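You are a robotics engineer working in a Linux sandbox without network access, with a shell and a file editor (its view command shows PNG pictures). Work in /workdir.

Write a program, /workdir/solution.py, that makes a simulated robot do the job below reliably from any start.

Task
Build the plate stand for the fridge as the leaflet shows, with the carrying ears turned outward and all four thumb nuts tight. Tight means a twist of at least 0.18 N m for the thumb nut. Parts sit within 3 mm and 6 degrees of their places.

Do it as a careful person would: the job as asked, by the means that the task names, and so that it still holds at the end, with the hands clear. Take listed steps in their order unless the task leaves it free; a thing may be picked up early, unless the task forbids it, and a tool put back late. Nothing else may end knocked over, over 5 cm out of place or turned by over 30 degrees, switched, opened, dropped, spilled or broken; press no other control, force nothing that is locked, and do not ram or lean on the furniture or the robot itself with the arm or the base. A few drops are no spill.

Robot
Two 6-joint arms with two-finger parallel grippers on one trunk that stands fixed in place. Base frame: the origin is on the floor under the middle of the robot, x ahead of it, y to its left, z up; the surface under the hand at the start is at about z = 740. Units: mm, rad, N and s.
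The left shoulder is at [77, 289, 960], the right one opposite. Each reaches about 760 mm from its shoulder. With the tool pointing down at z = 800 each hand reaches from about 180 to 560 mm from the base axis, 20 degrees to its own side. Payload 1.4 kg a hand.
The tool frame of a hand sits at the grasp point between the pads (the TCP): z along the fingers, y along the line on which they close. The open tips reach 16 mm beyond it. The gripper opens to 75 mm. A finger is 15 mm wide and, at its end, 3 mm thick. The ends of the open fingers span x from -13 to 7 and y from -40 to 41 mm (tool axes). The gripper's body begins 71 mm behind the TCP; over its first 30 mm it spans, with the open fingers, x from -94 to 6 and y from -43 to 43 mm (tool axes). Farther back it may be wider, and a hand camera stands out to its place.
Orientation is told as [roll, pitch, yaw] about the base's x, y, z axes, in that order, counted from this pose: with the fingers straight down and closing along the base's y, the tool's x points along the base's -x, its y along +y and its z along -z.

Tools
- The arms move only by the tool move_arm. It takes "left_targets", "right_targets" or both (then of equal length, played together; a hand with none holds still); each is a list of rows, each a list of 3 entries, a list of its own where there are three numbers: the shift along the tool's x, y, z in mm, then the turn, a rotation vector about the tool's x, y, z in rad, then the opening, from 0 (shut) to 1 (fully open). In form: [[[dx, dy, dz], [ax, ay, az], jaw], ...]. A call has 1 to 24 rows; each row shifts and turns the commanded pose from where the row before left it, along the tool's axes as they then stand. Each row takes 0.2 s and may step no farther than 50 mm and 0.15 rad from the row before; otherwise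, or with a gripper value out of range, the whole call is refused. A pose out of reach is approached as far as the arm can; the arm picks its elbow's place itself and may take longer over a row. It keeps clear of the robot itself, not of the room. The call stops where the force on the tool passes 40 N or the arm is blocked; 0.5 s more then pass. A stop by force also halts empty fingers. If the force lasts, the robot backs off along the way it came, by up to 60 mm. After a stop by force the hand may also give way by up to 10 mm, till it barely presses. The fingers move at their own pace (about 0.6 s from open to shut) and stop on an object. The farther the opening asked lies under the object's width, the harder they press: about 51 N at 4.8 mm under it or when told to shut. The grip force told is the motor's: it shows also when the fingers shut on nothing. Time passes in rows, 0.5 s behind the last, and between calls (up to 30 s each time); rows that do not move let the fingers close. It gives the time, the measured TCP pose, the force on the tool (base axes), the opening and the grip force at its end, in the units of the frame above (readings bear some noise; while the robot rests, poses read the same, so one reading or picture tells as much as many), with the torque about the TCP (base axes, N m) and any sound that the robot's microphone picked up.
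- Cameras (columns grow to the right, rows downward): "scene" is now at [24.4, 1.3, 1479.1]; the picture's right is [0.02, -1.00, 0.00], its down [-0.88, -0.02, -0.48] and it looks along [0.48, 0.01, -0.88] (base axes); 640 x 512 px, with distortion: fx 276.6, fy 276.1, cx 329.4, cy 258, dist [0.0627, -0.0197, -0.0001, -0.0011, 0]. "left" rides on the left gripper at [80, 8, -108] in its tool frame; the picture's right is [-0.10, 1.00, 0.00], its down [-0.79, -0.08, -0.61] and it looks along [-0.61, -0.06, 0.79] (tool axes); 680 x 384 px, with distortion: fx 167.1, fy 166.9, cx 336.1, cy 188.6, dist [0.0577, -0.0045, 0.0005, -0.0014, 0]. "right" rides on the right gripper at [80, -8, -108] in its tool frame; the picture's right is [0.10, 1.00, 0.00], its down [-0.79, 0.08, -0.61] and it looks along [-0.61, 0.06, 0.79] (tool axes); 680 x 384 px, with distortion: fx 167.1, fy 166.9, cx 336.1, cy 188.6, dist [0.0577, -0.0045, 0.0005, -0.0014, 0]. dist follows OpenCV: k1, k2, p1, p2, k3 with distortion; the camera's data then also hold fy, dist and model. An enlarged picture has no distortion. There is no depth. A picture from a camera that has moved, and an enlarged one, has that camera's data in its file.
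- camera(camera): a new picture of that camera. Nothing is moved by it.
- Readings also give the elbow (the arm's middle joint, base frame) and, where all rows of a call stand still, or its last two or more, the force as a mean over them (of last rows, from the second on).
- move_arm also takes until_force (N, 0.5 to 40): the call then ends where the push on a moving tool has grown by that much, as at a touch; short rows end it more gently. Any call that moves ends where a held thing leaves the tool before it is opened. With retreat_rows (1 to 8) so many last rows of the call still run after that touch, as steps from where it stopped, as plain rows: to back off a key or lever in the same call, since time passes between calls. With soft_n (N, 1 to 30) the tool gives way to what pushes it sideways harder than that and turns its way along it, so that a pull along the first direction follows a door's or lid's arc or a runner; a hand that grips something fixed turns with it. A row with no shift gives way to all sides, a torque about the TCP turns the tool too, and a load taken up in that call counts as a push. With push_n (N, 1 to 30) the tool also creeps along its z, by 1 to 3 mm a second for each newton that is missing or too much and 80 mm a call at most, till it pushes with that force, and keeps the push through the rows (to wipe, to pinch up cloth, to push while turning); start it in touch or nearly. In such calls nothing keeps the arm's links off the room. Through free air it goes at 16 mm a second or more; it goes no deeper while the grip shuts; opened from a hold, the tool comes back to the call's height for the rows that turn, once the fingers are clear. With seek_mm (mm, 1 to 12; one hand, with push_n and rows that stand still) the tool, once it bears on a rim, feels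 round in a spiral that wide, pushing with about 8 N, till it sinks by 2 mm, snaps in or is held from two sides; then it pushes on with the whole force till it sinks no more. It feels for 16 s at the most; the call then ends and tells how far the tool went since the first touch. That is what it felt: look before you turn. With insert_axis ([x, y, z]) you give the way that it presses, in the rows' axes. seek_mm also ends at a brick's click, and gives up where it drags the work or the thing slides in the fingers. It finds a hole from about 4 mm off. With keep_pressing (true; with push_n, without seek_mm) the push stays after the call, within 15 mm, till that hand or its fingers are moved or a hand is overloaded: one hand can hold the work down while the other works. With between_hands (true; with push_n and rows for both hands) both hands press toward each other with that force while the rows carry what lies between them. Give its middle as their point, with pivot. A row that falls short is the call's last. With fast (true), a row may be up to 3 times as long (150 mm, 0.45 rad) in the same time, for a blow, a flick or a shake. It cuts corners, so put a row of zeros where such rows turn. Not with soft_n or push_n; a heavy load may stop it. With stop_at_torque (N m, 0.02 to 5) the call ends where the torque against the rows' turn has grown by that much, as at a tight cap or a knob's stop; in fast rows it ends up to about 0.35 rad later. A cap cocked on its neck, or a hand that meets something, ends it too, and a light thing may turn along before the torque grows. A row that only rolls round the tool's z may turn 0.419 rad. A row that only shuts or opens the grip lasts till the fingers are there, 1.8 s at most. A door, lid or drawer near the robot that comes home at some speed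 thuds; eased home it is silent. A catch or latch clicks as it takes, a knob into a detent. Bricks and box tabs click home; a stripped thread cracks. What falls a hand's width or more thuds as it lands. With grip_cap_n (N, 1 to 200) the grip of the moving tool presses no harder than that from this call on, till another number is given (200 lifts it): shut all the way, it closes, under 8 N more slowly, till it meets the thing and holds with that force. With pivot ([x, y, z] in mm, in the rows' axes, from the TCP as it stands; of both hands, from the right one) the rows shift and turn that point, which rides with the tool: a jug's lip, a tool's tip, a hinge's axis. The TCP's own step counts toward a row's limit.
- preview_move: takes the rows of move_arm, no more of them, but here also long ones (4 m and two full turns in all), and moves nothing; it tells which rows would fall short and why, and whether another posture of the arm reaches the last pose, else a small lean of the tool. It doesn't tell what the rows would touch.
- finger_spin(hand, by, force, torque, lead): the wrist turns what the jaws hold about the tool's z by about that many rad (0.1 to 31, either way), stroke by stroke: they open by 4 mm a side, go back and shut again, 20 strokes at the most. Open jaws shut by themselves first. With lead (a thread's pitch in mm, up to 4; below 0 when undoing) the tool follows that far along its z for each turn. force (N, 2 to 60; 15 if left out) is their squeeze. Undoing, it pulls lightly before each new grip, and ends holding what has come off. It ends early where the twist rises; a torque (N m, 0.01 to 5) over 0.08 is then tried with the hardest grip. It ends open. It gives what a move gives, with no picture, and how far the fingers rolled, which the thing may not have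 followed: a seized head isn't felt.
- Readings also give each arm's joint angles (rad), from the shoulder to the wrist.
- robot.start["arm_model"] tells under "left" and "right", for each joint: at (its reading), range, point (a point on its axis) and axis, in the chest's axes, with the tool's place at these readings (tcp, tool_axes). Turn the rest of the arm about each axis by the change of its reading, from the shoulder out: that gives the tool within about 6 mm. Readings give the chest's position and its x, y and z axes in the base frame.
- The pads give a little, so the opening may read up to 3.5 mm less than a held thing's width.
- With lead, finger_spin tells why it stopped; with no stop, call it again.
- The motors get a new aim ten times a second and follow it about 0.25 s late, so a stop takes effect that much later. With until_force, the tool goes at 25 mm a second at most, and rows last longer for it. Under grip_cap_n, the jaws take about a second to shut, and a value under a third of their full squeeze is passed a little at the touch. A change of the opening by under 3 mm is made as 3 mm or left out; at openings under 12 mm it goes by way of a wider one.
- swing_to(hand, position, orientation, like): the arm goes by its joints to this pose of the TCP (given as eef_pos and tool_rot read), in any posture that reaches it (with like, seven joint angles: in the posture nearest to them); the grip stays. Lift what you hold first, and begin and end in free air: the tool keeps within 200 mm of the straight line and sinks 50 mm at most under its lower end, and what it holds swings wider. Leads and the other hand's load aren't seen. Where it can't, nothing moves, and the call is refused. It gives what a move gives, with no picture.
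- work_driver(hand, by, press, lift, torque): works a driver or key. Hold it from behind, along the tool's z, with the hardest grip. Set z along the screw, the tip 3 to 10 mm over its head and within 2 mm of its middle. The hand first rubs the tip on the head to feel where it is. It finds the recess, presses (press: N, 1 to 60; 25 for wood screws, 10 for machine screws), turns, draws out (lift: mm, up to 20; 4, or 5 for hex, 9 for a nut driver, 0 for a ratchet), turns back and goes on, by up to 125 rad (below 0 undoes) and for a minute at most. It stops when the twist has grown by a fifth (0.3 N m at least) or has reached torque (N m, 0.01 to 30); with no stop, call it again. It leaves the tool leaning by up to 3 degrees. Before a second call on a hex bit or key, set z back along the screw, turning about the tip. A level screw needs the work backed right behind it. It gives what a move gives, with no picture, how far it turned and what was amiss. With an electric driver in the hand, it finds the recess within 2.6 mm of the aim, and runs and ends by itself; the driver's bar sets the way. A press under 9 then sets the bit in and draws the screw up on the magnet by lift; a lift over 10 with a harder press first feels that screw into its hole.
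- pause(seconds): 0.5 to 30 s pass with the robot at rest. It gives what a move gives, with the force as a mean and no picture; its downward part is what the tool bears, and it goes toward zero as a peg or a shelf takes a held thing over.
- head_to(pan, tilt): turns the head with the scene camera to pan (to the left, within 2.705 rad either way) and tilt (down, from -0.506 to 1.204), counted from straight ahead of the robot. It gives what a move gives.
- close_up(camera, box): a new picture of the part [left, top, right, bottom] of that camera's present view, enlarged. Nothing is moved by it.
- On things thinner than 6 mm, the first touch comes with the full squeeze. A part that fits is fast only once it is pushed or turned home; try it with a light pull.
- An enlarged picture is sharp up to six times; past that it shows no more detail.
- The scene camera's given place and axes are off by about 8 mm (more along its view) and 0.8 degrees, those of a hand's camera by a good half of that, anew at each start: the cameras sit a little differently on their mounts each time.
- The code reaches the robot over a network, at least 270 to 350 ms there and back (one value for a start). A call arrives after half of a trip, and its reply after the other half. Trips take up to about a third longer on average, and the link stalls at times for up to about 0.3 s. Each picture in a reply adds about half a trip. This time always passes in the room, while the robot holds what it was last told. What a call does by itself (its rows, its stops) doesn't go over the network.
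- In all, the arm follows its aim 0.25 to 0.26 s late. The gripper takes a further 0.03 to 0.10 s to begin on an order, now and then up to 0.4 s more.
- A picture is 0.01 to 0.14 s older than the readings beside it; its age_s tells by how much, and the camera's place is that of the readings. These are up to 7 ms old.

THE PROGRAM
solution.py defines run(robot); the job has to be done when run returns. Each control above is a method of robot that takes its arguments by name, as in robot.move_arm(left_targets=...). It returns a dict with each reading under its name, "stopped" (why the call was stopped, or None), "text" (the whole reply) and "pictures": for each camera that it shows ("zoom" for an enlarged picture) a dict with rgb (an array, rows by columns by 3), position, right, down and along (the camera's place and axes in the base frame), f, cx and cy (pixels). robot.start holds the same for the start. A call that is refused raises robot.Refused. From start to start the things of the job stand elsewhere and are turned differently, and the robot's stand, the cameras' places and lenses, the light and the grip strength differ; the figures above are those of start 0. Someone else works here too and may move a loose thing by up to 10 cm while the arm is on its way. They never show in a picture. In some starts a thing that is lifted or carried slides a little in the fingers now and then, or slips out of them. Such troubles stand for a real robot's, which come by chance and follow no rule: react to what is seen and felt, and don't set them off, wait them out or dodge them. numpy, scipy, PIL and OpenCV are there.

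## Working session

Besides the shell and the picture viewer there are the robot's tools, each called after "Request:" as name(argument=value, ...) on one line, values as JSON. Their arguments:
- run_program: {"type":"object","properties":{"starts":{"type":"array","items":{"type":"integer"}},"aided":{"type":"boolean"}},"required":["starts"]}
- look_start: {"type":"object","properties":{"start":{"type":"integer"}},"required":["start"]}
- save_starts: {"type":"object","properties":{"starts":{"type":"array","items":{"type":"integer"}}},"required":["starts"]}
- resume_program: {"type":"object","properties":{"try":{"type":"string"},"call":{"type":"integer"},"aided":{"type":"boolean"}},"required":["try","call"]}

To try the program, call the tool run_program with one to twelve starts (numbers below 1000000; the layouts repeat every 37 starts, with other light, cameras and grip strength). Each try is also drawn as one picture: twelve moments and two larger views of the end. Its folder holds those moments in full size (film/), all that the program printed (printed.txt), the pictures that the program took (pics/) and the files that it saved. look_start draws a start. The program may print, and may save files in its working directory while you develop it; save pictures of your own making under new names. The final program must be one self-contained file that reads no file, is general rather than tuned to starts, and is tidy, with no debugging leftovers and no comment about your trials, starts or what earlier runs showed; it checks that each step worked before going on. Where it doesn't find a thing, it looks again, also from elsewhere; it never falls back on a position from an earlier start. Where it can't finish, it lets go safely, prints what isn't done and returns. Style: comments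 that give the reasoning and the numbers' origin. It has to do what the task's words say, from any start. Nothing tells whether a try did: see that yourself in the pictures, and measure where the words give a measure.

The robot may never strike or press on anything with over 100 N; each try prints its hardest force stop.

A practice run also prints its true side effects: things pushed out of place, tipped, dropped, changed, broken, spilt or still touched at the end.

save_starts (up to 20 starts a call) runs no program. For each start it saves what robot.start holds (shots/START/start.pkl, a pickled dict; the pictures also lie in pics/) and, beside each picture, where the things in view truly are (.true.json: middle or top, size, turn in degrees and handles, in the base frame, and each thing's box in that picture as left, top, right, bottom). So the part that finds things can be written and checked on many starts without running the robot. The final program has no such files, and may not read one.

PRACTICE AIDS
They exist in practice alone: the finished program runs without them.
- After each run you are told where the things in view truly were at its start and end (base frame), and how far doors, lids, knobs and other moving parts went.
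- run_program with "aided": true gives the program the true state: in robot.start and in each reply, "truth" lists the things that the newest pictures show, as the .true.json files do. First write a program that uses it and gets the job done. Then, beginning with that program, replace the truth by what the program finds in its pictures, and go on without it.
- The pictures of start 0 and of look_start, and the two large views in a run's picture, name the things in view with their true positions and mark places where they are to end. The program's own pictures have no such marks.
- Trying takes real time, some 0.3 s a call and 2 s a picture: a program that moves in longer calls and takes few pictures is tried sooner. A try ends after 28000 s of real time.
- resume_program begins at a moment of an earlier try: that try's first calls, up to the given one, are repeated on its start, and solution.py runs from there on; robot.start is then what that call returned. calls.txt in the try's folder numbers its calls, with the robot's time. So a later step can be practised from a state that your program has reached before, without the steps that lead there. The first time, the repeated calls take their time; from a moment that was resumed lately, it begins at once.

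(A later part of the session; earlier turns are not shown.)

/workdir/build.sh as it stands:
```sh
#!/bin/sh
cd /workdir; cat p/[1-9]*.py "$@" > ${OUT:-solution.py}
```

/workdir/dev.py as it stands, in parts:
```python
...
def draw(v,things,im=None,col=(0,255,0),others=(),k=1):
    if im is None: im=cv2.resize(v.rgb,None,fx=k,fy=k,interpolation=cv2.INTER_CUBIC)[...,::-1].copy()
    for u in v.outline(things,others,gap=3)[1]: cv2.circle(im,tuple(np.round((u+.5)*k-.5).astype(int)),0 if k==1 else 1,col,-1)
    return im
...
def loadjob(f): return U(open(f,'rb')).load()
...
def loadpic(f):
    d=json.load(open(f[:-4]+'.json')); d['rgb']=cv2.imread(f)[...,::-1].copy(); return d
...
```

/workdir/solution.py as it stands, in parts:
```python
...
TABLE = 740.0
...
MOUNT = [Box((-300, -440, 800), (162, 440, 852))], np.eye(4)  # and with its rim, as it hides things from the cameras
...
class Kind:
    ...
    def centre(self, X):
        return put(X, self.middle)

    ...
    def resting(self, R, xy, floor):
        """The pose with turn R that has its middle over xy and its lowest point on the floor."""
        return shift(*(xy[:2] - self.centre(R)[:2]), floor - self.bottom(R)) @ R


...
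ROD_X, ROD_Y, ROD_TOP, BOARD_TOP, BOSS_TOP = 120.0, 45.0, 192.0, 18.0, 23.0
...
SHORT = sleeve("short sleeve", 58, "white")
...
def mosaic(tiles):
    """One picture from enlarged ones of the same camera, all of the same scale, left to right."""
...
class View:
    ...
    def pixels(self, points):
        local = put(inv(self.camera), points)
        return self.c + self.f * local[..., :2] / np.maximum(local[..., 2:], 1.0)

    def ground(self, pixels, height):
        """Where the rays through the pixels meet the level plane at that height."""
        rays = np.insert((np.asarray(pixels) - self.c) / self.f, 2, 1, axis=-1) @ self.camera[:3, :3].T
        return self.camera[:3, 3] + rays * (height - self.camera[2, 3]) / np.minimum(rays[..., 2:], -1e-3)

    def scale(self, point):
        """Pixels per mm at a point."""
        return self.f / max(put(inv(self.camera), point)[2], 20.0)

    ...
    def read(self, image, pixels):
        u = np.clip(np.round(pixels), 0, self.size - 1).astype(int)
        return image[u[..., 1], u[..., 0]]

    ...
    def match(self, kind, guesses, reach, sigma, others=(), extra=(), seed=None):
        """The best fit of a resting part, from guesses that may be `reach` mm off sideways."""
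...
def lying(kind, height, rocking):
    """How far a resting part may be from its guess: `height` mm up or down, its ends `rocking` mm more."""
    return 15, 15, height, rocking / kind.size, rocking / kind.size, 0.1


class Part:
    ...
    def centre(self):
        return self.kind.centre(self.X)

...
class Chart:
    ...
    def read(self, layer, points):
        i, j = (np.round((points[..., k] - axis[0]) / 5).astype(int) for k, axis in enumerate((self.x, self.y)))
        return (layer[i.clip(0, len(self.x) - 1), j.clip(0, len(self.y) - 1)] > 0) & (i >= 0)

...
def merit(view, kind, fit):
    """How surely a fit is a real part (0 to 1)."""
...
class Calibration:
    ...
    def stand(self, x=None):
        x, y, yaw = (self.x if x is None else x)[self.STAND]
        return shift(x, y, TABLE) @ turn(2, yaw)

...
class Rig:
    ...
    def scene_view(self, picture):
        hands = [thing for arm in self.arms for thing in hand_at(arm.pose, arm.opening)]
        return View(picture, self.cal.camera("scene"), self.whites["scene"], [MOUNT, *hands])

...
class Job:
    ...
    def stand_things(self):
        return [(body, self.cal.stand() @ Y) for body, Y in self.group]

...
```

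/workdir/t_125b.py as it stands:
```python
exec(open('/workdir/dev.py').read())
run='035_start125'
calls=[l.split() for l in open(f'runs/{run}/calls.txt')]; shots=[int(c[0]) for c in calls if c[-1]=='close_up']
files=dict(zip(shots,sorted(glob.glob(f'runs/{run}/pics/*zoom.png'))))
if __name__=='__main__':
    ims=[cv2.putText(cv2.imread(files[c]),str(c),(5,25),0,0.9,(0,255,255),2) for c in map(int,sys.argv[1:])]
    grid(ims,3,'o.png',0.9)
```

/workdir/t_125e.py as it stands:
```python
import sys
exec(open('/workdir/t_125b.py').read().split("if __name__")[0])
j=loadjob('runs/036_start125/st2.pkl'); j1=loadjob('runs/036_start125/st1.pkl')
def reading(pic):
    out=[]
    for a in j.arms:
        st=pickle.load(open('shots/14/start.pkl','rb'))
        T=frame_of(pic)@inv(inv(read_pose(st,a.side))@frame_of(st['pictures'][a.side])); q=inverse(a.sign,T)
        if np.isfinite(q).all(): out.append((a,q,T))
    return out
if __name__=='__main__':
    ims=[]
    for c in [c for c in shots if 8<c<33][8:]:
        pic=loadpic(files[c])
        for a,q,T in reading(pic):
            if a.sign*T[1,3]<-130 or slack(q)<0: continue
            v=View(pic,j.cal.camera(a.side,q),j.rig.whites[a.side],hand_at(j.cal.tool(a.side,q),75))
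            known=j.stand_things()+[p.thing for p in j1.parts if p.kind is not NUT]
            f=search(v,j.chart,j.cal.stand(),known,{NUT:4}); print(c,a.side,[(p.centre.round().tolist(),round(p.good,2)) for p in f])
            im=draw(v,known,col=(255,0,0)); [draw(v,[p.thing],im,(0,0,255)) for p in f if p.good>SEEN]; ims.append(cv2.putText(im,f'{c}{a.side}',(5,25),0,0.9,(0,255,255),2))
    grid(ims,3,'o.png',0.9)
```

View /workdir/runs/037_start130/film.png

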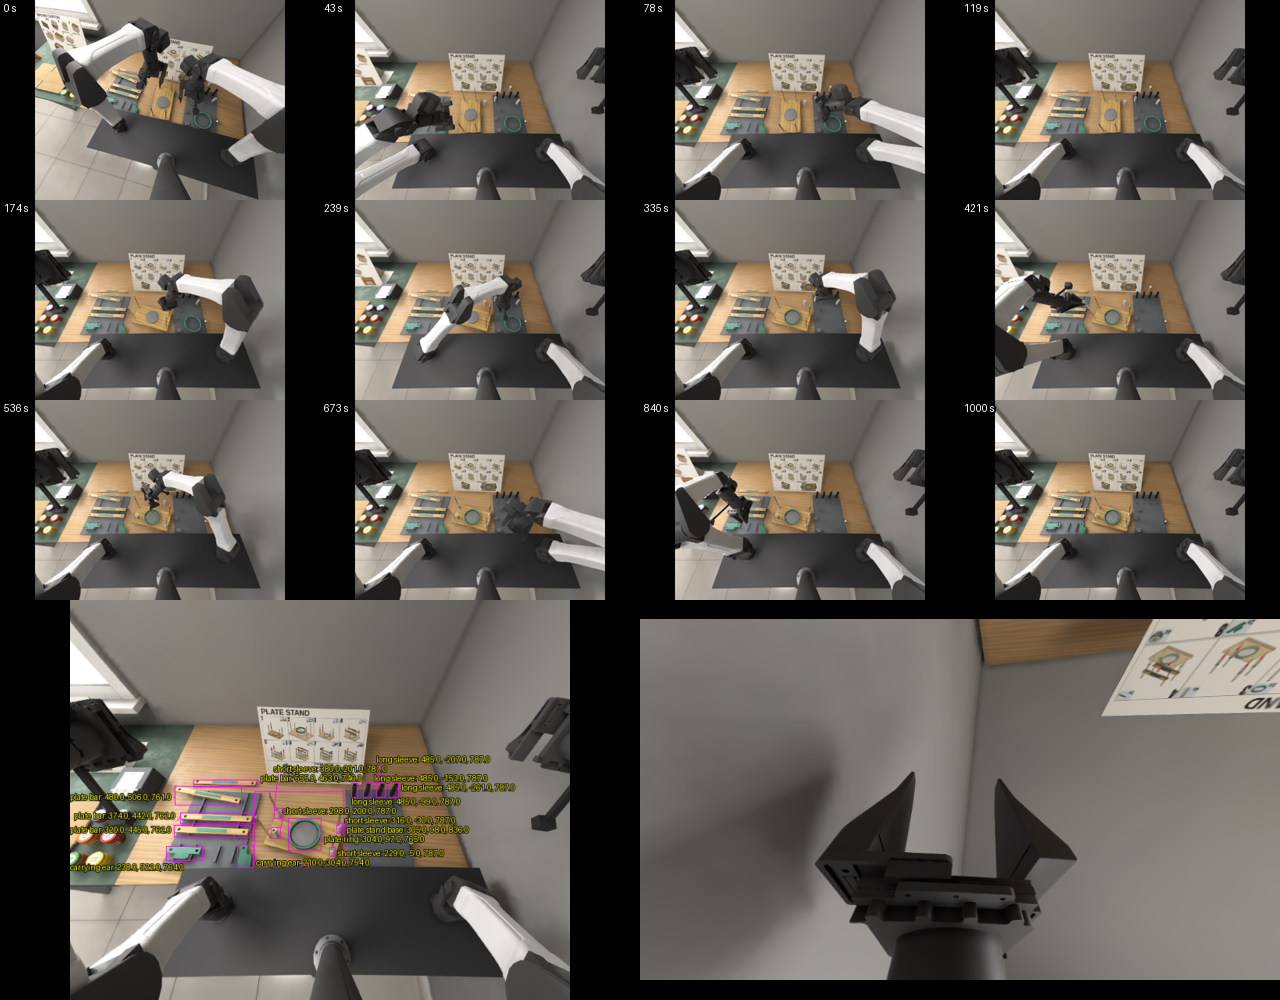

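```bash
cd /workdir; awk '{print}' runs/037_start130/calls.txt | cut -c1-170 | sed -n 120,200p; ls runs/037_start130/pics | tail -150 | grep png | tr '\n' ' '
```

```text
120 376.9 s close_up
121 377.7 s close_up
122 392.8 s move_arm
123 398.6 s move_arm
124 400.6 s move_arm
125 401.0 s close_up
126 403.5 s move_arm
127 405.6 s move_arm
128 406.8 s move_arm
129 408.9 s move_arm
130 409.2 s close_up
131 416.0 s move_arm
132 421.2 s move_arm
133 421.6 s close_up
134 422.6 s close_up
135 425.0 s move_arm
136 425.4 s close_up
137 430.5 s move_arm
138 432.4 s move_arm
139 432.7 s close_up
140 433.8 s close_up
141 439.1 s move_arm
142 440.1 s move_arm
143 442.8 s move_arm
144 443.1 s close_up
145 443.9 s close_up
146 451.0 s move_arm
147 452.6 s move_arm
148 453.0 s close_up
149 453.7 s close_up
150 460.9 s move_arm
151 462.8 s move_arm
152 463.2 s close_up
153 468.1 s close_up
154 472.4 s move_arm
155 478.0 s move_arm
156 478.4 s close_up
157 482.2 s close_up
158 488.0 s move_arm
159 488.3 s close_up
160 488.9 s close_up
161 489.4 s close_up
162 505.4 s move_arm
163 505.7 s close_up
164 510.6 s close_up
165 517.5 s move_arm
166 519.3 s move_arm
167 519.7 s close_up
168 526.2 s close_up
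169 530.4 s move_arm
170 536.0 s move_arm
171 536.4 s close_up
172 537.2 s close_up
173 555.1 s move_arm
174 558.8 s move_arm
175 559.1 s close_up
176 562.0 s move_arm
177 564.1 s move_arm
178 565.4 s move_arm
179 567.4 s move_arm
180 567.8 s close_up
181 574.1 s move_arm
182 574.4 s close_up
183 575.7 s close_up
184 578.0 s move_arm
185 578.4 s close_up
186 583.5 s move_arm
187 585.2 s move_arm
188 585.5 s close_up
189 586.6 s close_up
190 591.6 s move_arm
191 592.9 s move_arm
192 595.5 s move_arm
193 595.9 s close_up
194 596.8 s close_up
195 606.7 s move_arm
196 611.5 s move_arm
197 611.8 s close_up
198 615.1 s move_arm
199 617.2 s move_arm
200 618.5 s move_arm
173_zoom.png 174_zoom.png 178_zoom.png 179_zoom.png 182_zoom.png 183_zoom.png 187_zoom.png 188_zoom.png 190_zoom.png 191_zoom.png 192_zoom.png 195_zoom.png 196_zoom.png 199_zoom.png 200_zoom.png 204_zoom.png 205_zoom.png 208_zoom.png 214_zoom.png 216_zoom.png 217_zoom.png 219_zoom.png 222_zoom.png 223_zoom.png 228_zoom.png 229_zoom.png 232_zoom.png 237_zoom.png 239_zoom.png 240_zoom.png 243_zoom.png 246_zoom.png 247_zoom.png 251_zoom.png 252_zoom.png 254_zoom.png 255_zoom.png 256_zoom.png 260_zoom.png 262_zoom.png 265_zoom.png 269_zoom.png 272_zoom.png 275_zoom.png 278_zoom.png 281_zoom.png 284_zoom.png 286_zoom.png 288_zoom.png 290_zoom.png 296_zoom.png 298_zoom.png 300_zoom.png 303_zoom.png 307_zoom.png 309_zoom.png 311_zoom.png 312_zoom.png 313_zoom.png 315_zoom.png 320_zoom.png 324_zoom.png 326_zoom.png 330_zoom.png 332_zoom.png 335_zoom.png 338_zoom.png 341_zoom.png 344_zoom.png 346_zoom.png 348_zoom.png 352_zoom.png 355_zoom.png 356_zoom.png 357_zoom.png 
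```

```bash
cd /workdir; grep -n "^def search" -A95 solution.py; cat t_125i.py | head -50
```

```text
865:def search(view, chart, stand, known, wanted):
866-    """The loose parts in a view, other than the things already known; `wanted` counts them by kind."""
867-    ground = view.ground(np.dstack(np.meshgrid(*map(np.arange, view.size))), TABLE)
868-    open_ = chart.on_table(ground)
869-    near, by_plate = open_ & (ground[..., 0] < 300), np.zeros_like(open_)
870-    open_[near] = ~view.hidden(ground[near], [MOUNT], 2)
871-    # The plate's black rim can pass for a long sleeve, where the camera is off by up to 2 degrees.
872-    by_plate[near] = view.hidden(ground[near], [MOUNT], 3 + 0.035 * norm(view.camera[:3, 3] - (PLATE.hi[0], 0, PLATE.hi[2])))
873-    scale = view.scale(view.ground(view.size / 2, TABLE))
874-    margin, known, found = 1 + int(2 * scale), list(known), []
875-    # A part that has slipped may lie on the board, so of the stand only boss and rods are left out.
876-    for body, X in known:
877-        open_ &= ~view.silhouette(body[1:] if body is STAND.body else body, X, margin)
878-    board = view.silhouette(STAND.body[:1], stand, margin)
879-
880-    def lacking(kind):
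881-        return sum(p.kind is kind and p.good > SURE for p in found) < wanted.get(kind, 0)
882-
883-    for colour, radius, least, kinds in SEEDS:
884-        rest = seed_map(view, colour, scale) * (open_ & ~{"pine": board, "black": by_plate}.get(colour, np.False_))
885-        for _ in range(16):
886-            _, height, _, seed = cv2.minMaxLoc(cv2.GaussianBlur(rest, (0, 0), radius * scale))
887-            if height < least or not any(lacking(kind) for kind, _ in kinds):
888-                break
889-            best = None
890-            for kind, which in kinds:
891-                if lacking(kind) and (best is None or best.good < SURE):
892-                    guesses = [kind.resting(R, np.zeros(2), TABLE + (BOARD_TOP if board[seed[::-1]] else 6))
893-                               for R in kind.rests[which]]
894-                    guesses = [shift(*view.ground(seed, kind.centre(X)[2])[:2]) @ X for X in guesses]
895-                    fit = view.match(kind, guesses, 55 if colour == "green" and kind is BAR else kind.size,
896-                                     lying(kind, kind.size / 16, 2.5), [MOUNT, *known], seed=seed)
897-                    good = merit(view, kind, fit)
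898-                    # A disc seen aslant also fits at the mirrored tilt, so a rarer way to lie has to fit clearly better.
899-                    needed = DOUBTFUL if best is None else \
900-                        best.good + 0.12 * (best.kind is kind and (kind.round or tilt_of(fit.X) > 1.2))
901-                    if view.silhouette(kind.body, fit.X, margin)[seed[::-1]] and good > needed:
902-                        best = Part(kind, fit.X, good)
903-            if best and not any(best.is_near(part) and best.good < part.good + 0.1 for part in found):
904-                # One view can't tell near from high: slide it along the ray onto what it lies on.
905-                lift = floor_under(chart, best.kind, best.X, stand) - best.kind.bottom(best.X)
906-                best.X = shift(*(view.ground(view.pixels(best.centre), best.centre[2] + lift) - best.centre)) @ best.X
907-                best.X = view.fit([(best.kind.body, np.eye(4))], best.X, lying(best.kind, 2, 4),
908-                                  others=view.overlapping([MOUNT, *known], best.centre, best.kind.size), widths=(3, 2, 2)).X
909-                found = [part for part in found if not best.is_near(part)] + [best]
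910-                if best.good > LIKELY:
911-                    covered = view.silhouette(*best.thing, margin)
912-                    open_ &= ~covered
913-                    rest[covered] = 0
914-                    known.append(best.thing)
915-            cv2.circle(rest, seed, int(max(16, 4 * radius) * scale), 0, -1)
916-    found.sort(key=lambda p: -p.good)
917-    return [p for kind, count in wanted.items() for p in [p for p in found if p.kind is kind][:count]]
918-
919-
920-def find_again(view, part, others, thorough):
921-    """A part close to where it was seen, and how surely. If thorough, it may also lie in another way."""
922-    kind, options = part.kind, [[part.X]]
923-    if thorough:
924-        options += [[kind.resting(R, part.centre, kind.bottom(part.X)) for R in rests] for rests in kind.rests]
925-    best = part.X, 0.0
926-    for guesses in options:
927-        fit = view.match(kind, guesses, 16, lying(kind, 5, 4), others)
928-        good = merit(view, kind, fit)
929-        # A flat part's outline is much the same either way up, so to be turned over it has to fit clearly better.
930-        turned = kind is BAR and fit.X[:3, 2] @ part.X[:3, 2] < 0.7 or kind is EAR and tilt_of(fit.X) > 1.2 + tilt_of(best[0])
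931-        if good > best[1] + 0.15 * turned:
932-            best = fit.X, good
933-        if best[1] > 0.8:
934-            break
935-    return best
936-
937-
938-def find_held(view, kind, tool, hold):
939-    """A part in the fingers. The pads leave it free to slide along them and to swivel about the closing line."""
940-    X, pads = tool @ inv(hold), tool @ shift(z=TIP - 7)
941-    sigma, scale = np.array([4, 0.7, 3, 0.015, 0.06, 0.015]), view.scale(pads[:3, 3])
942-    starts = [X]
943-    for pitch in (0, 0.07, -0.07, 0.2, -0.2):
944-        start = pads @ turn(1, pitch) @ inv(pads) @ X
945-        step = view.slide([(kind.body, start)], int(9 * scale))[1]
946-        starts.append(shift(*view.camera[:3, :2] @ step / scale) @ start)
947-
948-    def worth(fit):
949-        # Seen end on, a sleeve's top alone fits at many tilts; but mostly a part stays as it was taken.
950-        moved = untwist(inv(pads) @ fit.X @ inv(X) @ pads)
951-        return fit.explained - 5 * np.log1p(np.square(moved / (5, 1, 5, 0.015, 0.015, 0.015))).sum()
952-
953-    return max((view.fit([(kind.body, np.eye(4))], start, sigma, X, tool, [MOUNT], (12, 9, 6, 4, 3, 2, 2))
954-                for start in starts), key=worth)
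955-
956-
957-def find_in_air(view, kind, X, others):
958-    """A part that the other hand holds out, near X."""
959-    scale = view.scale(kind.centre(X))
960-    step = view.slide([(kind.body, X)], int(min(14 * scale, 100)))[1]
exec(open("/workdir/t_125e.py").read().rsplit("if __name__",1)[0])
pic=loadpic(files[31]); a,q,T=[r for r in reading(pic) if r[0].side=='right'][0]
v=View(pic,j.cal.camera(a.side,q),j.rig.whites[a.side],hand_at(j.cal.tool(a.side,q),75))
for name,parts in (('before calibration',j1.parts),('after',j.parts)):
    f=search(v,j.chart,j.cal.stand(),j.stand_things()+[p.thing for p in parts if p.kind is not NUT],{NUT:4})
    print(name,[(p.centre.round().tolist(),round(p.good,2)) for p in f if p.good>SEEN])
    if parts is j1.parts: ghost=min(f,key=lambda p:norm(p.centre-(425,-195,750)))
# the dead end, with the failed run's head pictures
J=loadjob('runs/036_start125/st4.pkl')
class Fake:
    class Refused(Exception): pass
    queue=[]
    def close_up(s,**k): s.queue=s.queue or [206,207,208]; return {'pictures':{'zoom':loadpic(files[s.queue.pop(0)])}}
J.rig.robot=Fake(); J.park=lambda a:None; B=J.cal.stand()
J.seated=[(RING,STEPS[0][1][0])]+[(SHORT,Y) for Y in STEPS[1][1] if norm(put(B@Y,(0,0,0))[:2]-(250,-150))>40]
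J.parts=[p for p in J.parts if p.kind is not RING and (p.kind is not SHORT or p.centre[2]<755) and not (p.kind is NUT and norm(p.centre-ghost.centre)<40)]+[Part(NUT,ghost.X,0.7,close=True)]
J.survey(); places=J.open_places(SHORT,STEPS[1][1])
def look(kind,t):
    for p in J.parts:
        if p.kind is kind: p.close=True
J.look_closer=look

base=[p for p in J.parts if not (p.kind is NUT and norm(p.centre-ghost.centre)<5)]
part=[p for p in base if p.kind is SHORT][0]; X0=part.X.copy()
pic=loadpic(files[210]); a,q,T=reading(pic)[0]; print([(r[0].side,slack(r[1])) for r in reading(pic)])
v=View(pic,J.cal.camera(a.side,q),J.rig.whites[a.side],hand_at(J.cal.tool(a.side,q),75))
G=min((p for p in j.parts if p.kind is NUT),key=lambda p:norm(p.centre-(423,-170,751))); print(np.degrees(tilt_of(ghost.X)))
for dx,dy in ((0,0),(2,-3),(0,3)):
    g=Part(NUT,shift(dx,dy)@G.X,0.7,close=True); J.parts=base+[g,Part(NUT,ghost.X,0.7,close=True)]; part.X=X0; part.close=False; J.surveyed=True; J.searched=[]
    corners,others=put(part.X,SHORT.corners),[MOUNT,*J.stand_things(),*J.loose(part)]
    vis=np.mean(v.inside(v.pixels(corners)) & ~v.hidden(corners,others+v.screens,3)); good=find_again(v,part,others,True)[1]
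    c=J.choose(SHORT,places); out=f'{g.centre.round()} visible {vis:.2f} good {good:.2f} takeable {c is not None}'
    if c is None:
        part.close=True
        J.set_aside=lambda *a: print('set aside'); J.go=lambda *a:1/0
        try: J.make_available(SHORT)
        except ZeroDivisionError: out+=' shove'
        except Trouble as t: J.survey(); out+=f' | Trouble -> takeable {J.choose(SHORT,places) is not None} {[p.centre.round().tolist() for p in J.parts if p.kind is NUT]} long {sum(p.kind is LONG for p in J.parts)}'
    print(out,flush=True)
```

```bash
cd /workdir; ls runs/037_start130/pics/*.png | wc -l; python3 - <<'E'
import glob,json,os
from PIL import Image, ImageDraw
fs=sorted(glob.glob('runs/037_start130/pics/*_zoom.png'))
sel=[f for f in fs if 145<=int(os.path.basename(f)[:3])<=185]
print([os.path.basename(f)[:3] for f in sel])
W=320;H=240
im=Image.new('RGB',(W*6,H*((len(sel)+5)//6)))
for k,f in enumerate(sel):
    a=Image.open(f); a.thumbnail((W,H)); im.paste(a,(k%6*W,k//6*H)); ImageDraw.Draw(im).text((k%6*W+3,k//6*H+3),os.path.basename(f)[:3],fill='red')
im.save('tmp/m130a.png')
sel=[f for f in fs if 204<=int(os.path.basename(f)[:3])]
sel=sel[-60:]
W=240;H=180
im=Image.new('RGB',(W*8,H*((len(sel)+7)//8)))
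for k,f in enumerate(sel):
    a=Image.open(f); a.thumbnail((W,H)); im.paste(a,(k%8*W,k//8*H)); ImageDraw.Draw(im).text((k%8*W+3,k//8*H+3),os.path.basename(f)[:3],fill='red')
im.save('tmp/m130b.png')
E
cat t_125e.py | head -40; grep -n "^SEEDS" -B2 -A16 solution.py; grep -n "^def seed_map" -A25 solution.py; grep -n "^def merit" -A25 solution.py
```

```text
136
['147', '148', '153', '158', '162', '163', '165', '168', '169', '173', '174', '178', '179', '182', '183']
import sys
exec(open('/workdir/t_125b.py').read().split("if __name__")[0])
j=loadjob('runs/036_start125/st2.pkl'); j1=loadjob('runs/036_start125/st1.pkl')
def reading(pic):
    out=[]
    for a in j.arms:
        st=pickle.load(open('shots/14/start.pkl','rb'))
        T=frame_of(pic)@inv(inv(read_pose(st,a.side))@frame_of(st['pictures'][a.side])); q=inverse(a.sign,T)
        if np.isfinite(q).all(): out.append((a,q,T))
    return out
if __name__=='__main__':
    ims=[]
    for c in [c for c in shots if 8<c<33][8:]:
        pic=loadpic(files[c])
        for a,q,T in reading(pic):
            if a.sign*T[1,3]<-130 or slack(q)<0: continue
            v=View(pic,j.cal.camera(a.side,q),j.rig.whites[a.side],hand_at(j.cal.tool(a.side,q),75))
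            known=j.stand_things()+[p.thing for p in j1.parts if p.kind is not NUT]
            f=search(v,j.chart,j.cal.stand(),known,{NUT:4}); print(c,a.side,[(p.centre.round().tolist(),round(p.good,2)) for p in f])
            im=draw(v,known,col=(255,0,0)); [draw(v,[p.thing],im,(0,0,255)) for p in f if p.good>SEEN]; ims.append(cv2.putText(im,f'{c}{a.side}',(5,25),0,0.9,(0,255,255),2))
    grid(ims,3,'o.png',0.9)
855-# The order of the search, the usual ways to lie first: the colour that gives a part away, over
856-# what radius it is averaged (mm), its least peak, and the kinds with the group of rests that may show so.
857:SEEDS = (("green", 4, 0.5, ((RING, 0), (BAR, 0), (EAR, 0), (EAR, 1), (BAR, 1), (EAR, 2))),
858-         ("black", 5, 0.6, ((LONG, 0), (LONG, 1))),
859-         ("white", 4, 0.5, ((SHORT, 0), (SHORT, 1))),
860-         ("pine", 7, 0.3, ((BAR, 2), (BAR, 3))),
861-         ("steel", 2, 0.3, ((NUT, 0), (NUT, 1))))
862-SURE, SEEN, LIKELY, DOUBTFUL = 0.72, 0.62, 0.5, 0.38  # shares of an outline that lie on edges
863-
864-
865-def search(view, chart, stand, known, wanted):
866-    """The loose parts in a view, other than the things already known; `wanted` counts them by kind."""
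867-    ground = view.ground(np.dstack(np.meshgrid(*map(np.arange, view.size))), TABLE)
868-    open_ = chart.on_table(ground)
869-    near, by_plate = open_ & (ground[..., 0] < 300), np.zeros_like(open_)
870-    open_[near] = ~view.hidden(ground[near], [MOUNT], 2)
871-    # The plate's black rim can pass for a long sleeve, where the camera is off by up to 2 degrees.
872-    by_plate[near] = view.hidden(ground[near], [MOUNT], 3 + 0.035 * norm(view.camera[:3, 3] - (PLATE.hi[0], 0, PLATE.hi[2])))
873-    scale = view.scale(view.ground(view.size / 2, TABLE))
825:def seed_map(view, colour, scale):
826-    """High where a part of that colour may be."""
827-    if colour != "steel":
828-        return view.colours[colour].copy()
829-    # A steel nut differs little from the mat, but it has edges that run every way.
830-    gx, gy = ((g / view.noise).clip(-5, 5) for g in view.slopes)
831-    xx, xy, yy = (cv2.GaussianBlur((a * b).sum(2), (0, 0), 8 * scale) for a, b in ((gx, gx), (gx, gy), (gy, gy)))
832-    weaker = (xx + yy) / 2 - np.hypot((xx - yy) / 2, xy)
833-    # Its dark bore is filled in first, and then the thin seams along other things' edges are taken out.
834-    steel = morph(view.colours["steel"], cv2.MORPH_CLOSE, int(8 * scale), int(8 * scale))
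835-    steel = morph(steel, cv2.MORPH_OPEN, int(10 * scale), int(10 * scale))
836-    return ramp(np.sqrt(weaker.clip(0)), 1.0, 2.2) * cv2.GaussianBlur(steel, (0, 0), 5 * scale)
837-
838-
839-def merit(view, kind, fit):
840-    """How surely a fit is a real part (0 to 1)."""
841-    # From close by the outline says nearly all; and in the hand's shadow, white takes on the table's colour.
842-    pixel = view.scale(fit.X[:3, 3])
843-    close = ramp(pixel, 1.8, 3)
844-    # An outline that is mostly hidden fits anywhere.
845-    share = fit.count / max(1, len(view.outline([(kind.body, fit.X)])[0]))
846-    good = fit.good * max(0.8 * close, ramp(fit.colour, 0.4, 0.8)) * ramp(share, 0.1, 0.6)
847-    if kind is NUT and good:
848-        # Gloss on the table and light from pine on the mat look like steel too, but they go on beyond the outline.
849-        round_it = view.silhouette(kind.body, fit.X, int(7 * pixel)) & ~view.silhouette(kind.body, fit.X, int(3 * pixel))
850-        alone = ramp(view.colours["steel"][round_it].mean(), 0.55, 0.2)
839:def merit(view, kind, fit):
840-    """How surely a fit is a real part (0 to 1)."""
841-    # From close by the outline says nearly all; and in the hand's shadow, white takes on the table's colour.
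842-    pixel = view.scale(fit.X[:3, 3])
843-    close = ramp(pixel, 1.8, 3)
844-    # An outline that is mostly hidden fits anywhere.
845-    share = fit.count / max(1, len(view.outline([(kind.body, fit.X)])[0]))
846-    good = fit.good * max(0.8 * close, ramp(fit.colour, 0.4, 0.8)) * ramp(share, 0.1, 0.6)
847-    if kind is NUT and good:
848-        # Gloss on the table and light from pine on the mat look like steel too, but they go on beyond the outline.
849-        round_it = view.silhouette(kind.body, fit.X, int(7 * pixel)) & ~view.silhouette(kind.body, fit.X, int(3 * pixel))
850-        alone = ramp(view.colours["steel"][round_it].mean(), 0.55, 0.2)
851-        good = min(1.0, 1.15 * good) * max(alone, close * ramp(fit.good, 0.65, 0.85))
852-    return float(good)
853-
854-
855-# The order of the search, the usual ways to lie first: the colour that gives a part away, over
856-# what radius it is averaged (mm), its least peak, and the kinds with the group of rests that may show so.
857-SEEDS = (("green", 4, 0.5, ((RING, 0), (BAR, 0), (EAR, 0), (EAR, 1), (BAR, 1), (EAR, 2))),
858-         ("black", 5, 0.6, ((LONG, 0), (LONG, 1))),
859-         ("white", 4, 0.5, ((SHORT, 0), (SHORT, 1))),
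860-         ("pine", 7, 0.3, ((BAR, 2), (BAR, 3))),
861-         ("steel", 2, 0.3, ((NUT, 0), (NUT, 1))))
862-SURE, SEEN, LIKELY, DOUBTFUL = 0.72, 0.62, 0.5, 0.38  # shares of an outline that lie on edges
863-
864-
```

View /workdir/tmp/m130a.png

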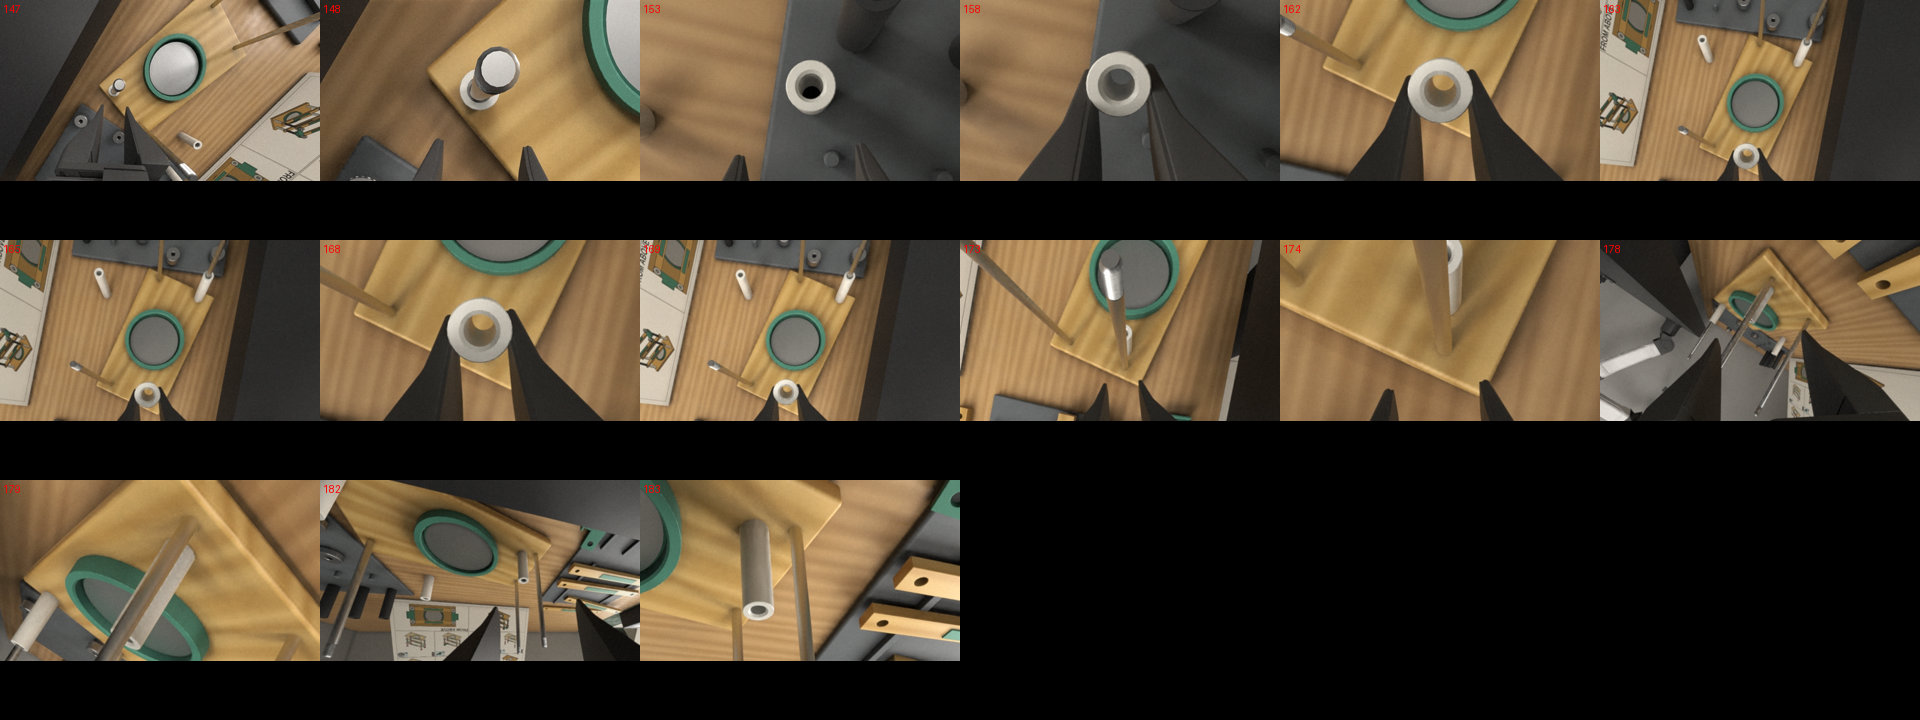

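View /workdir/tmp/m130b.png

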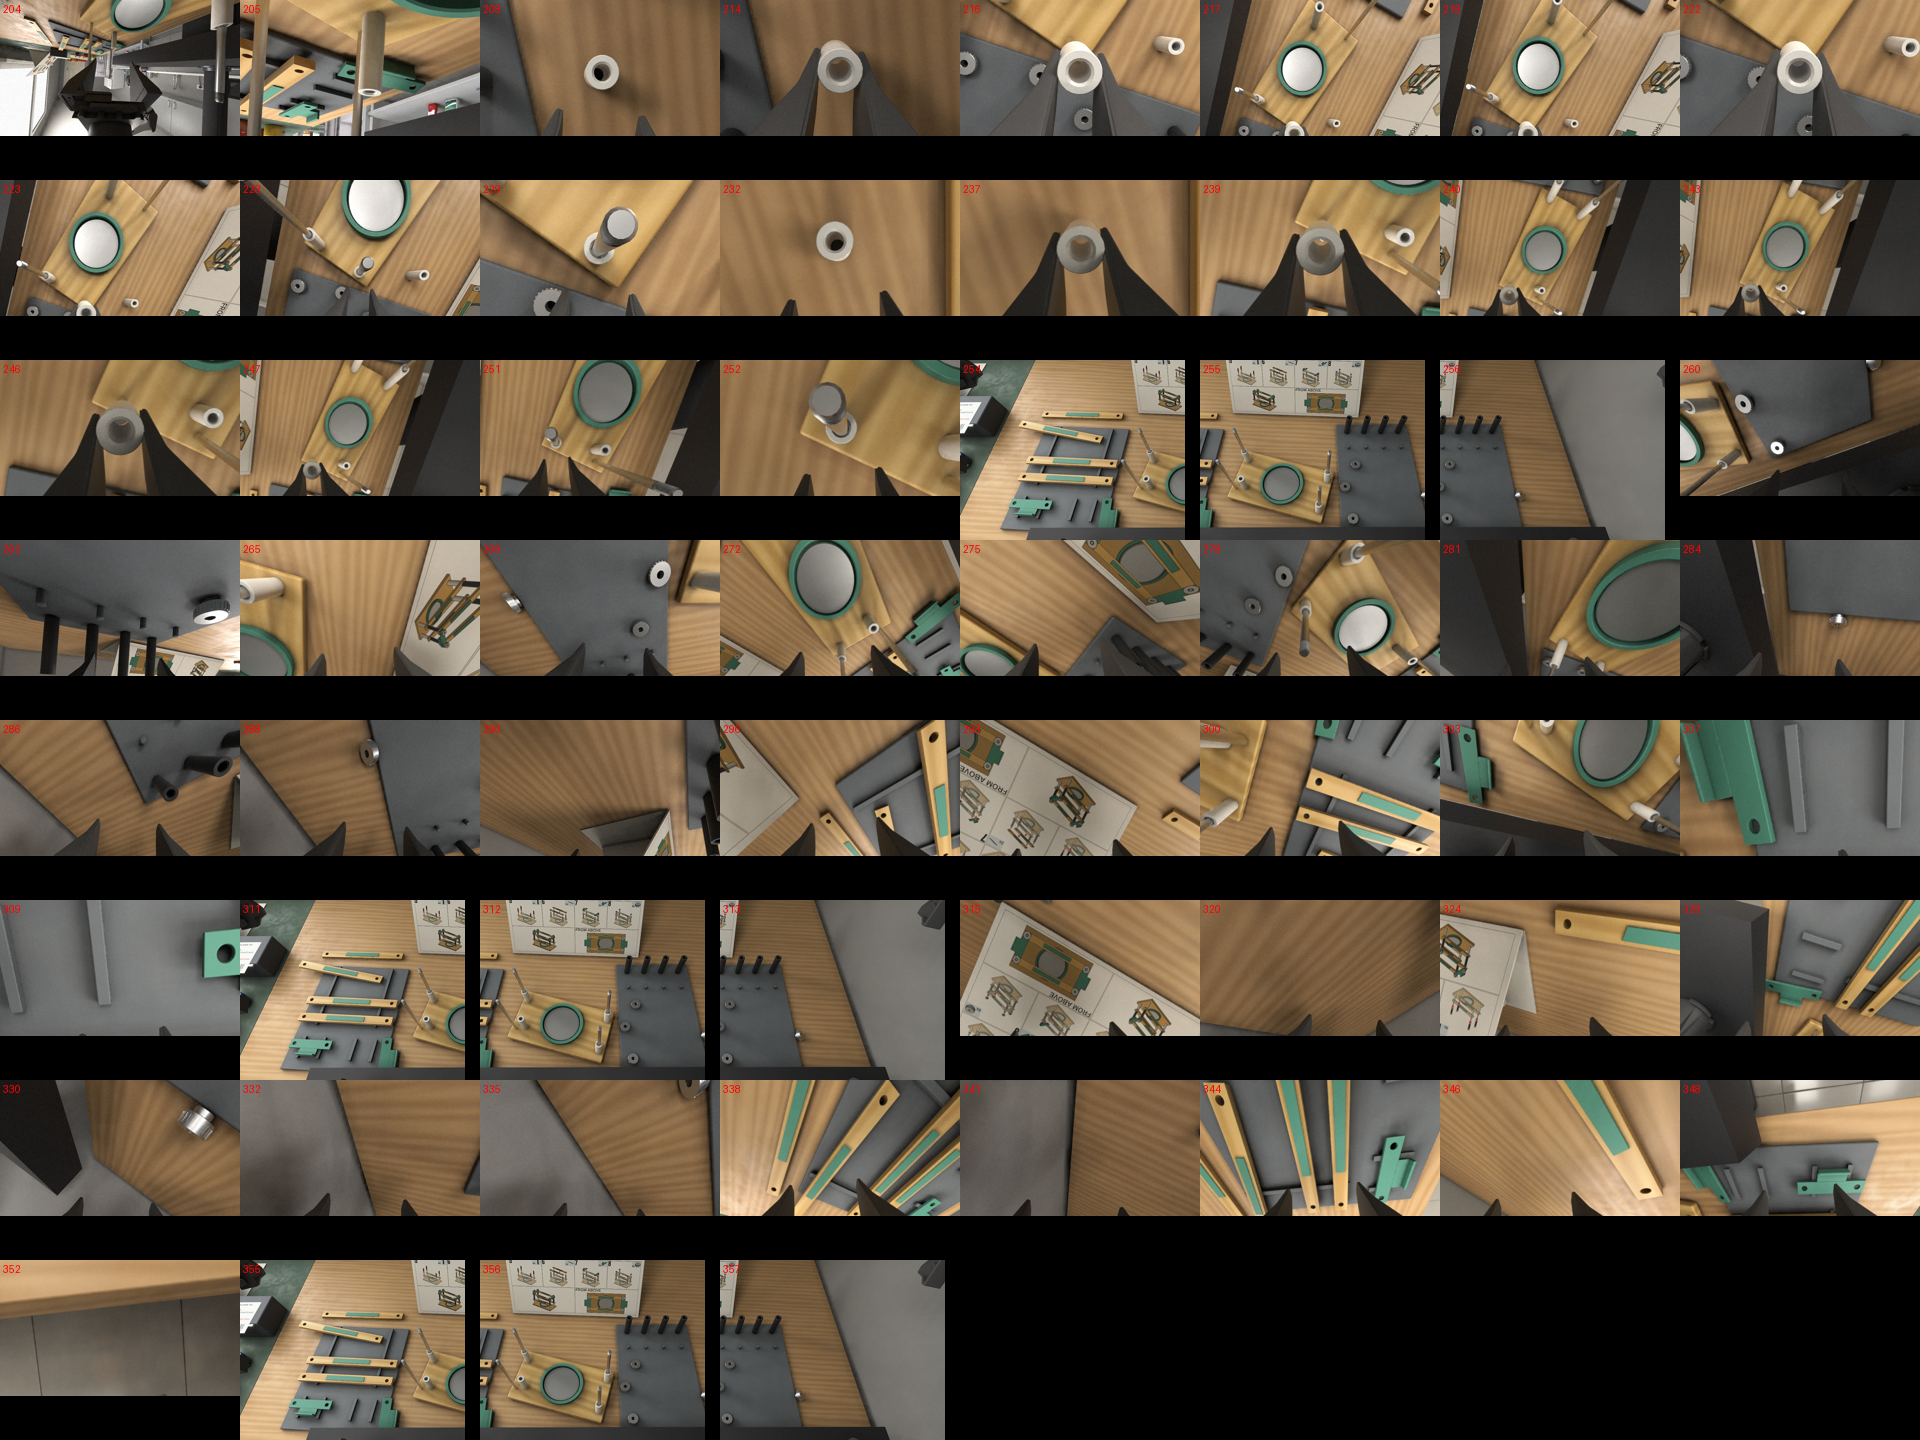

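```bash
cd /workdir; ./build.sh; cat t_125b.py | head -40; grep -n "def overview" -A28 solution.py; grep -n "def scene_view" -A14 solution.py; grep -n '"white"' solution.py; grep -n "def colour_maps" -A40 solution.py
```

```text
exec(open('/workdir/dev.py').read())
run='035_start125'
calls=[l.split() for l in open(f'runs/{run}/calls.txt')]; shots=[int(c[0]) for c in calls if c[-1]=='close_up']
files=dict(zip(shots,sorted(glob.glob(f'runs/{run}/pics/*zoom.png'))))
if __name__=='__main__':
    ims=[cv2.putText(cv2.imread(files[c]),str(c),(5,25),0,0.9,(0,255,255),2) for c in map(int,sys.argv[1:])]
    grid(ims,3,'o.png',0.9)
1321:    def overview(self):
1322-        """The table in three enlarged pictures of the head camera: x from 160 to 830, y to 700 either way."""
1323-        lens = self.lenses["scene"]
1324-        tiles = []
1325-        for middle in (-0.56, 0, 0.56):
1326-            box = lens["f"] * np.array([middle - 0.42, -0.3, middle + 0.42, 0.372]) + [lens["cx"], lens["cy"]] * 2
1327-            tiles.append(self.snap("scene", box))
1328-        if self.cal.head is None:
1329-            self.cal.head = frame_of(tiles[0])
1330-        return mosaic(tiles)
1331-
1332-    def scene_view(self, picture):
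1333-        hands = [thing for arm in self.arms for thing in hand_at(arm.pose, arm.opening)]
1334-        return View(picture, self.cal.camera("scene"), self.whites["scene"], [MOUNT, *hands])
1335-
1336-    def snap(self, camera, box):
1337-        """An enlarged picture of a box, which is pushed inside the camera's view if need be."""
1338-        size = np.array(self.lenses[camera]["rgb"].shape[1::-1])
1339-        extent = np.minimum(np.subtract(box[2:], box[:2]), size)
1340-        corner = np.clip(box[:2], 0, size - extent)
1341-        return self.call("close_up", camera=camera, box=np.r_[corner, corner + extent].round(2).tolist())["pictures"]["zoom"]
1342-
1343-    def hand_view(self, arm, picture):
1344-        return View(picture, self.cal.camera(arm.side, arm.read), self.whites[arm.side], hand_at(arm.pose, arm.opening))
1345-
1346-    def look(self, arm, points, narrowest=150):
1347-        """An enlarged view, from a hand's camera, of as many of the points as it can show."""
1348-        lens = self.lenses[arm.side]
1349-        size = np.array(lens["rgb"].shape[1::-1])
1332:    def scene_view(self, picture):
1333-        hands = [thing for arm in self.arms for thing in hand_at(arm.pose, arm.opening)]
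1334-        return View(picture, self.cal.camera("scene"), self.whites["scene"], [MOUNT, *hands])
1335-
1336-    def snap(self, camera, box):
1337-        """An enlarged picture of a box, which is pushed inside the camera's view if need be."""
1338-        size = np.array(self.lenses[camera]["rgb"].shape[1::-1])
1339-        extent = np.minimum(np.subtract(box[2:], box[:2]), size)
1340-        corner = np.clip(box[:2], 0, size - extent)
1341-        return self.call("close_up", camera=camera, box=np.r_[corner, corner + extent].round(2).tolist())["pictures"]["zoom"]
1342-
1343-    def hand_view(self, arm, picture):
1344-        return View(picture, self.cal.camera(arm.side, arm.read), self.whites[arm.side], hand_at(arm.pose, arm.opening))
1345-
1346-    def look(self, arm, points, narrowest=150):
373:SHORT = sleeve("short sleeve", 58, "white")
780:        white = layer(view.colours["white"] * bare, TABLE) & inner & (self.x > 500)[:, None]
859:         ("white", 4, 0.5, ((SHORT, 0), (SHORT, 1))),
```

```bash
cd /workdir; grep -n "^class View" -A75 solution.py; grep -n "^def colours_of\|^def classify\|^def tints\|white=" solution.py; cat > t_130.py <<'E'
exec(open('/workdir/dev.py').read())
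run='037_start130'
J=loadjob(f'runs/{run}/st10.pkl')
tiles=[loadpic(f'runs/{run}/pics/{n}_zoom.png') for n in (254,255,256)]
pic=mosaic(tiles); v=J.rig.scene_view(pic)
if __name__=='__main__':
    B=J.cal.stand(); X=SHORT.resting(SHORT.rests[0][0],np.array([306.,201.]),TABLE+BOARD_TOP)
    fit=v.match(SHORT,[X],SHORT.size,lying(SHORT,SHORT.size/16,2.5),[MOUNT,*J.stand_things()]); print(SHORT.centre(fit.X),fit.good,fit.colour,fit.count,merit(v,SHORT,fit))
    px=v.pixels(SHORT.centre(fit.X)).astype(int); sc=v.scale(v.ground(v.size/2,TABLE)); print(px,sc)
    im=draw(v,[(SHORT.body,fit.X)]+J.stand_things())
    w=v.colours['white']; g=cv2.GaussianBlur(w,(0,0),4*sc); sl=np.s_[px[1]-70:px[1]+70,px[0]-70:px[0]+70]; print(g[px[1]-20:px[1]+20,px[0]-20:px[0]+20].max())
    raw=pic['rgb'][...,::-1][sl]
    out=np.hstack([raw,im[sl],cv2.cvtColor((w[sl]*255).astype('uint8'),8),cv2.cvtColor((v.colours['steel'][sl]*255).astype('uint8'),8)])
    cv2.imwrite('o.png',cv2.resize(out,None,fx=3,fy=3))
E
python3 t_130.py
```

```text
485:class View:
486-    """An undistorted picture with the camera's pose, and all that is measured in it."""
487-
488-    # Brightness and two colour differences: pine on the table differs in colour only.
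489-    MIX = np.array([[0.33, 0.34, 0.33], [1.6, -1.6, 0], [0.6, 0.6, -1.2]], np.float32)
490-
491-    def __init__(self, picture, camera, white, screens=()):
492-        self.rgb, self.camera, self.screens = picture["rgb"], camera, list(screens)
493-        self.f, self.c = picture["f"], np.array([picture["cx"], picture["cy"]])
494-        self.size = np.array(self.rgb.shape[1::-1])
495-        # The root evens out edge strength between light and dark things.
496-        soft = cv2.GaussianBlur(self.rgb.astype(np.float32), (0, 0), 0.8)
497-        self.image = 20 * np.sqrt(soft + 8) @ self.MIX.T
498-        self.slopes = [cv2.Sobel(self.image, -1, d, 1 - d, scale=1 / 8) for d in (1, 0)]
499-        self.noise = max(1.0, np.median(norm(np.dstack(self.slopes)[::4, ::4], axis=2)))
500-        self.free = np.ones(self.rgb.shape[:2], np.float32)
501-        for body, X in self.screens:
502-            self.free[self.silhouette(body, X, 2)] = 0
503-        self.colours = self.classify(white)
504-        self.strength = None
505-
506-    def classify(self, white):
507-        """How much each pixel looks like each material (0 to 1). The limits lie half way
508-        between the materials' measured colours, counted from that of the table."""
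509-        red, yellow, light = np.moveaxis(log_colours(self.rgb) - white, 2, 0)
510-        wood = ramp(red, -0.14, -0.08) * ramp(yellow, -0.18, -0.10) * ramp(red, 0.2, 0.12)
511-        if wood.mean() > 0.05:
512-            light = light - np.clip(np.median(light[wood > 0.5]), -0.3, 0.3)
513-        # The light falls off across the table by as much as white differs from the mats.
514-        lighting = local_mean(light, wood * ramp(yellow, 0.10, 0.03) * self.free, 96)
515-        green = ramp(red, -0.40, -0.52)
516-        grey = ramp(yellow, -0.12, -0.20) * (1 - green)
517-        # Steel is only 0.05 to 0.1 warmer than the mats, so it is counted from the coldest large grey
518-        # thing in view, and then from that thing's colour round about.
519-        warmth = cv2.GaussianBlur(red + yellow, (0, 0), 1.5)
520-        dull = (grey * self.free > 0.9) & (light < 0) & (light > -1.3)
521-        warmth -= np.clip(np.percentile(warmth[dull], 25), -0.7, -0.55) if dull.mean() > 0.03 else -0.62
522-        warmth -= local_mean(warmth, np.float32(dull & (abs(warmth) < 0.04)), 24)
523-        maps = dict(wood=wood, green=green, grey=grey, pine=wood * ramp(yellow, 0.03, 0.10),
524-                    steel=grey * ramp(warmth, 0.02, 0.045),
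525-                    white=grey * ramp(light - lighting, -0.14, 0.12), black=ramp(light, -0.7, -1.0) * (1 - green))
526-        return {name: m * self.free for name, m in maps.items()}
527-
528-    def move(self, change):
529-        """Takes the camera, and the hand that it rides on, to be elsewhere."""
530-        self.camera, self.screens = change @ self.camera, [(body, change @ X) for body, X in self.screens]
531-
532-    def pixels(self, points):
533-        local = put(inv(self.camera), points)
534-        return self.c + self.f * local[..., :2] / np.maximum(local[..., 2:], 1.0)
535-
536-    def ground(self, pixels, height):
537-        """Where the rays through the pixels meet the level plane at that height."""
538-        rays = np.insert((np.asarray(pixels) - self.c) / self.f, 2, 1, axis=-1) @ self.camera[:3, :3].T
539-        return self.camera[:3, 3] + rays * (height - self.camera[2, 3]) / np.minimum(rays[..., 2:], -1e-3)
540-
541-    def scale(self, point):
542-        """Pixels per mm at a point."""
543-        return self.f / max(put(inv(self.camera), point)[2], 20.0)
544-
545-    def inside(self, pixels, rim=4):
546-        return ((pixels >= rim) & (pixels < self.size - 1 - rim)).all(-1)
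547-
548-    def read(self, image, pixels):
549-        u = np.clip(np.round(pixels), 0, self.size - 1).astype(int)
550-        return image[u[..., 1], u[..., 0]]
551-
552-    def silhouette(self, body, X, grow=0):
553-        mask = np.zeros(self.rgb.shape[:2], np.uint8)
554-        for solid in body:
555-            u = np.clip(self.pixels(put(X, solid.corners)), -5000, 5000)
556-            if body is RING.body:
557-                for rim in np.split(u, 2):
558-                    cv2.polylines(mask, [np.int32(rim)], True, 1, 1 + int(16 * self.scale(X[:3, 3])))
559-            else:
560-                cv2.fillConvexPoly(mask, cv2.convexHull(np.int32(np.round(u))), 1)
525:                    white=grey * ramp(light - lighting, -0.14, 0.12), black=ramp(light, -0.7, -1.0) * (1 - green))
[306.11 201.41 786.68] 0.9672131 0.4134391 61 0.03249615803360939
[535 349] 0.9143846775745893
0.7047598
```

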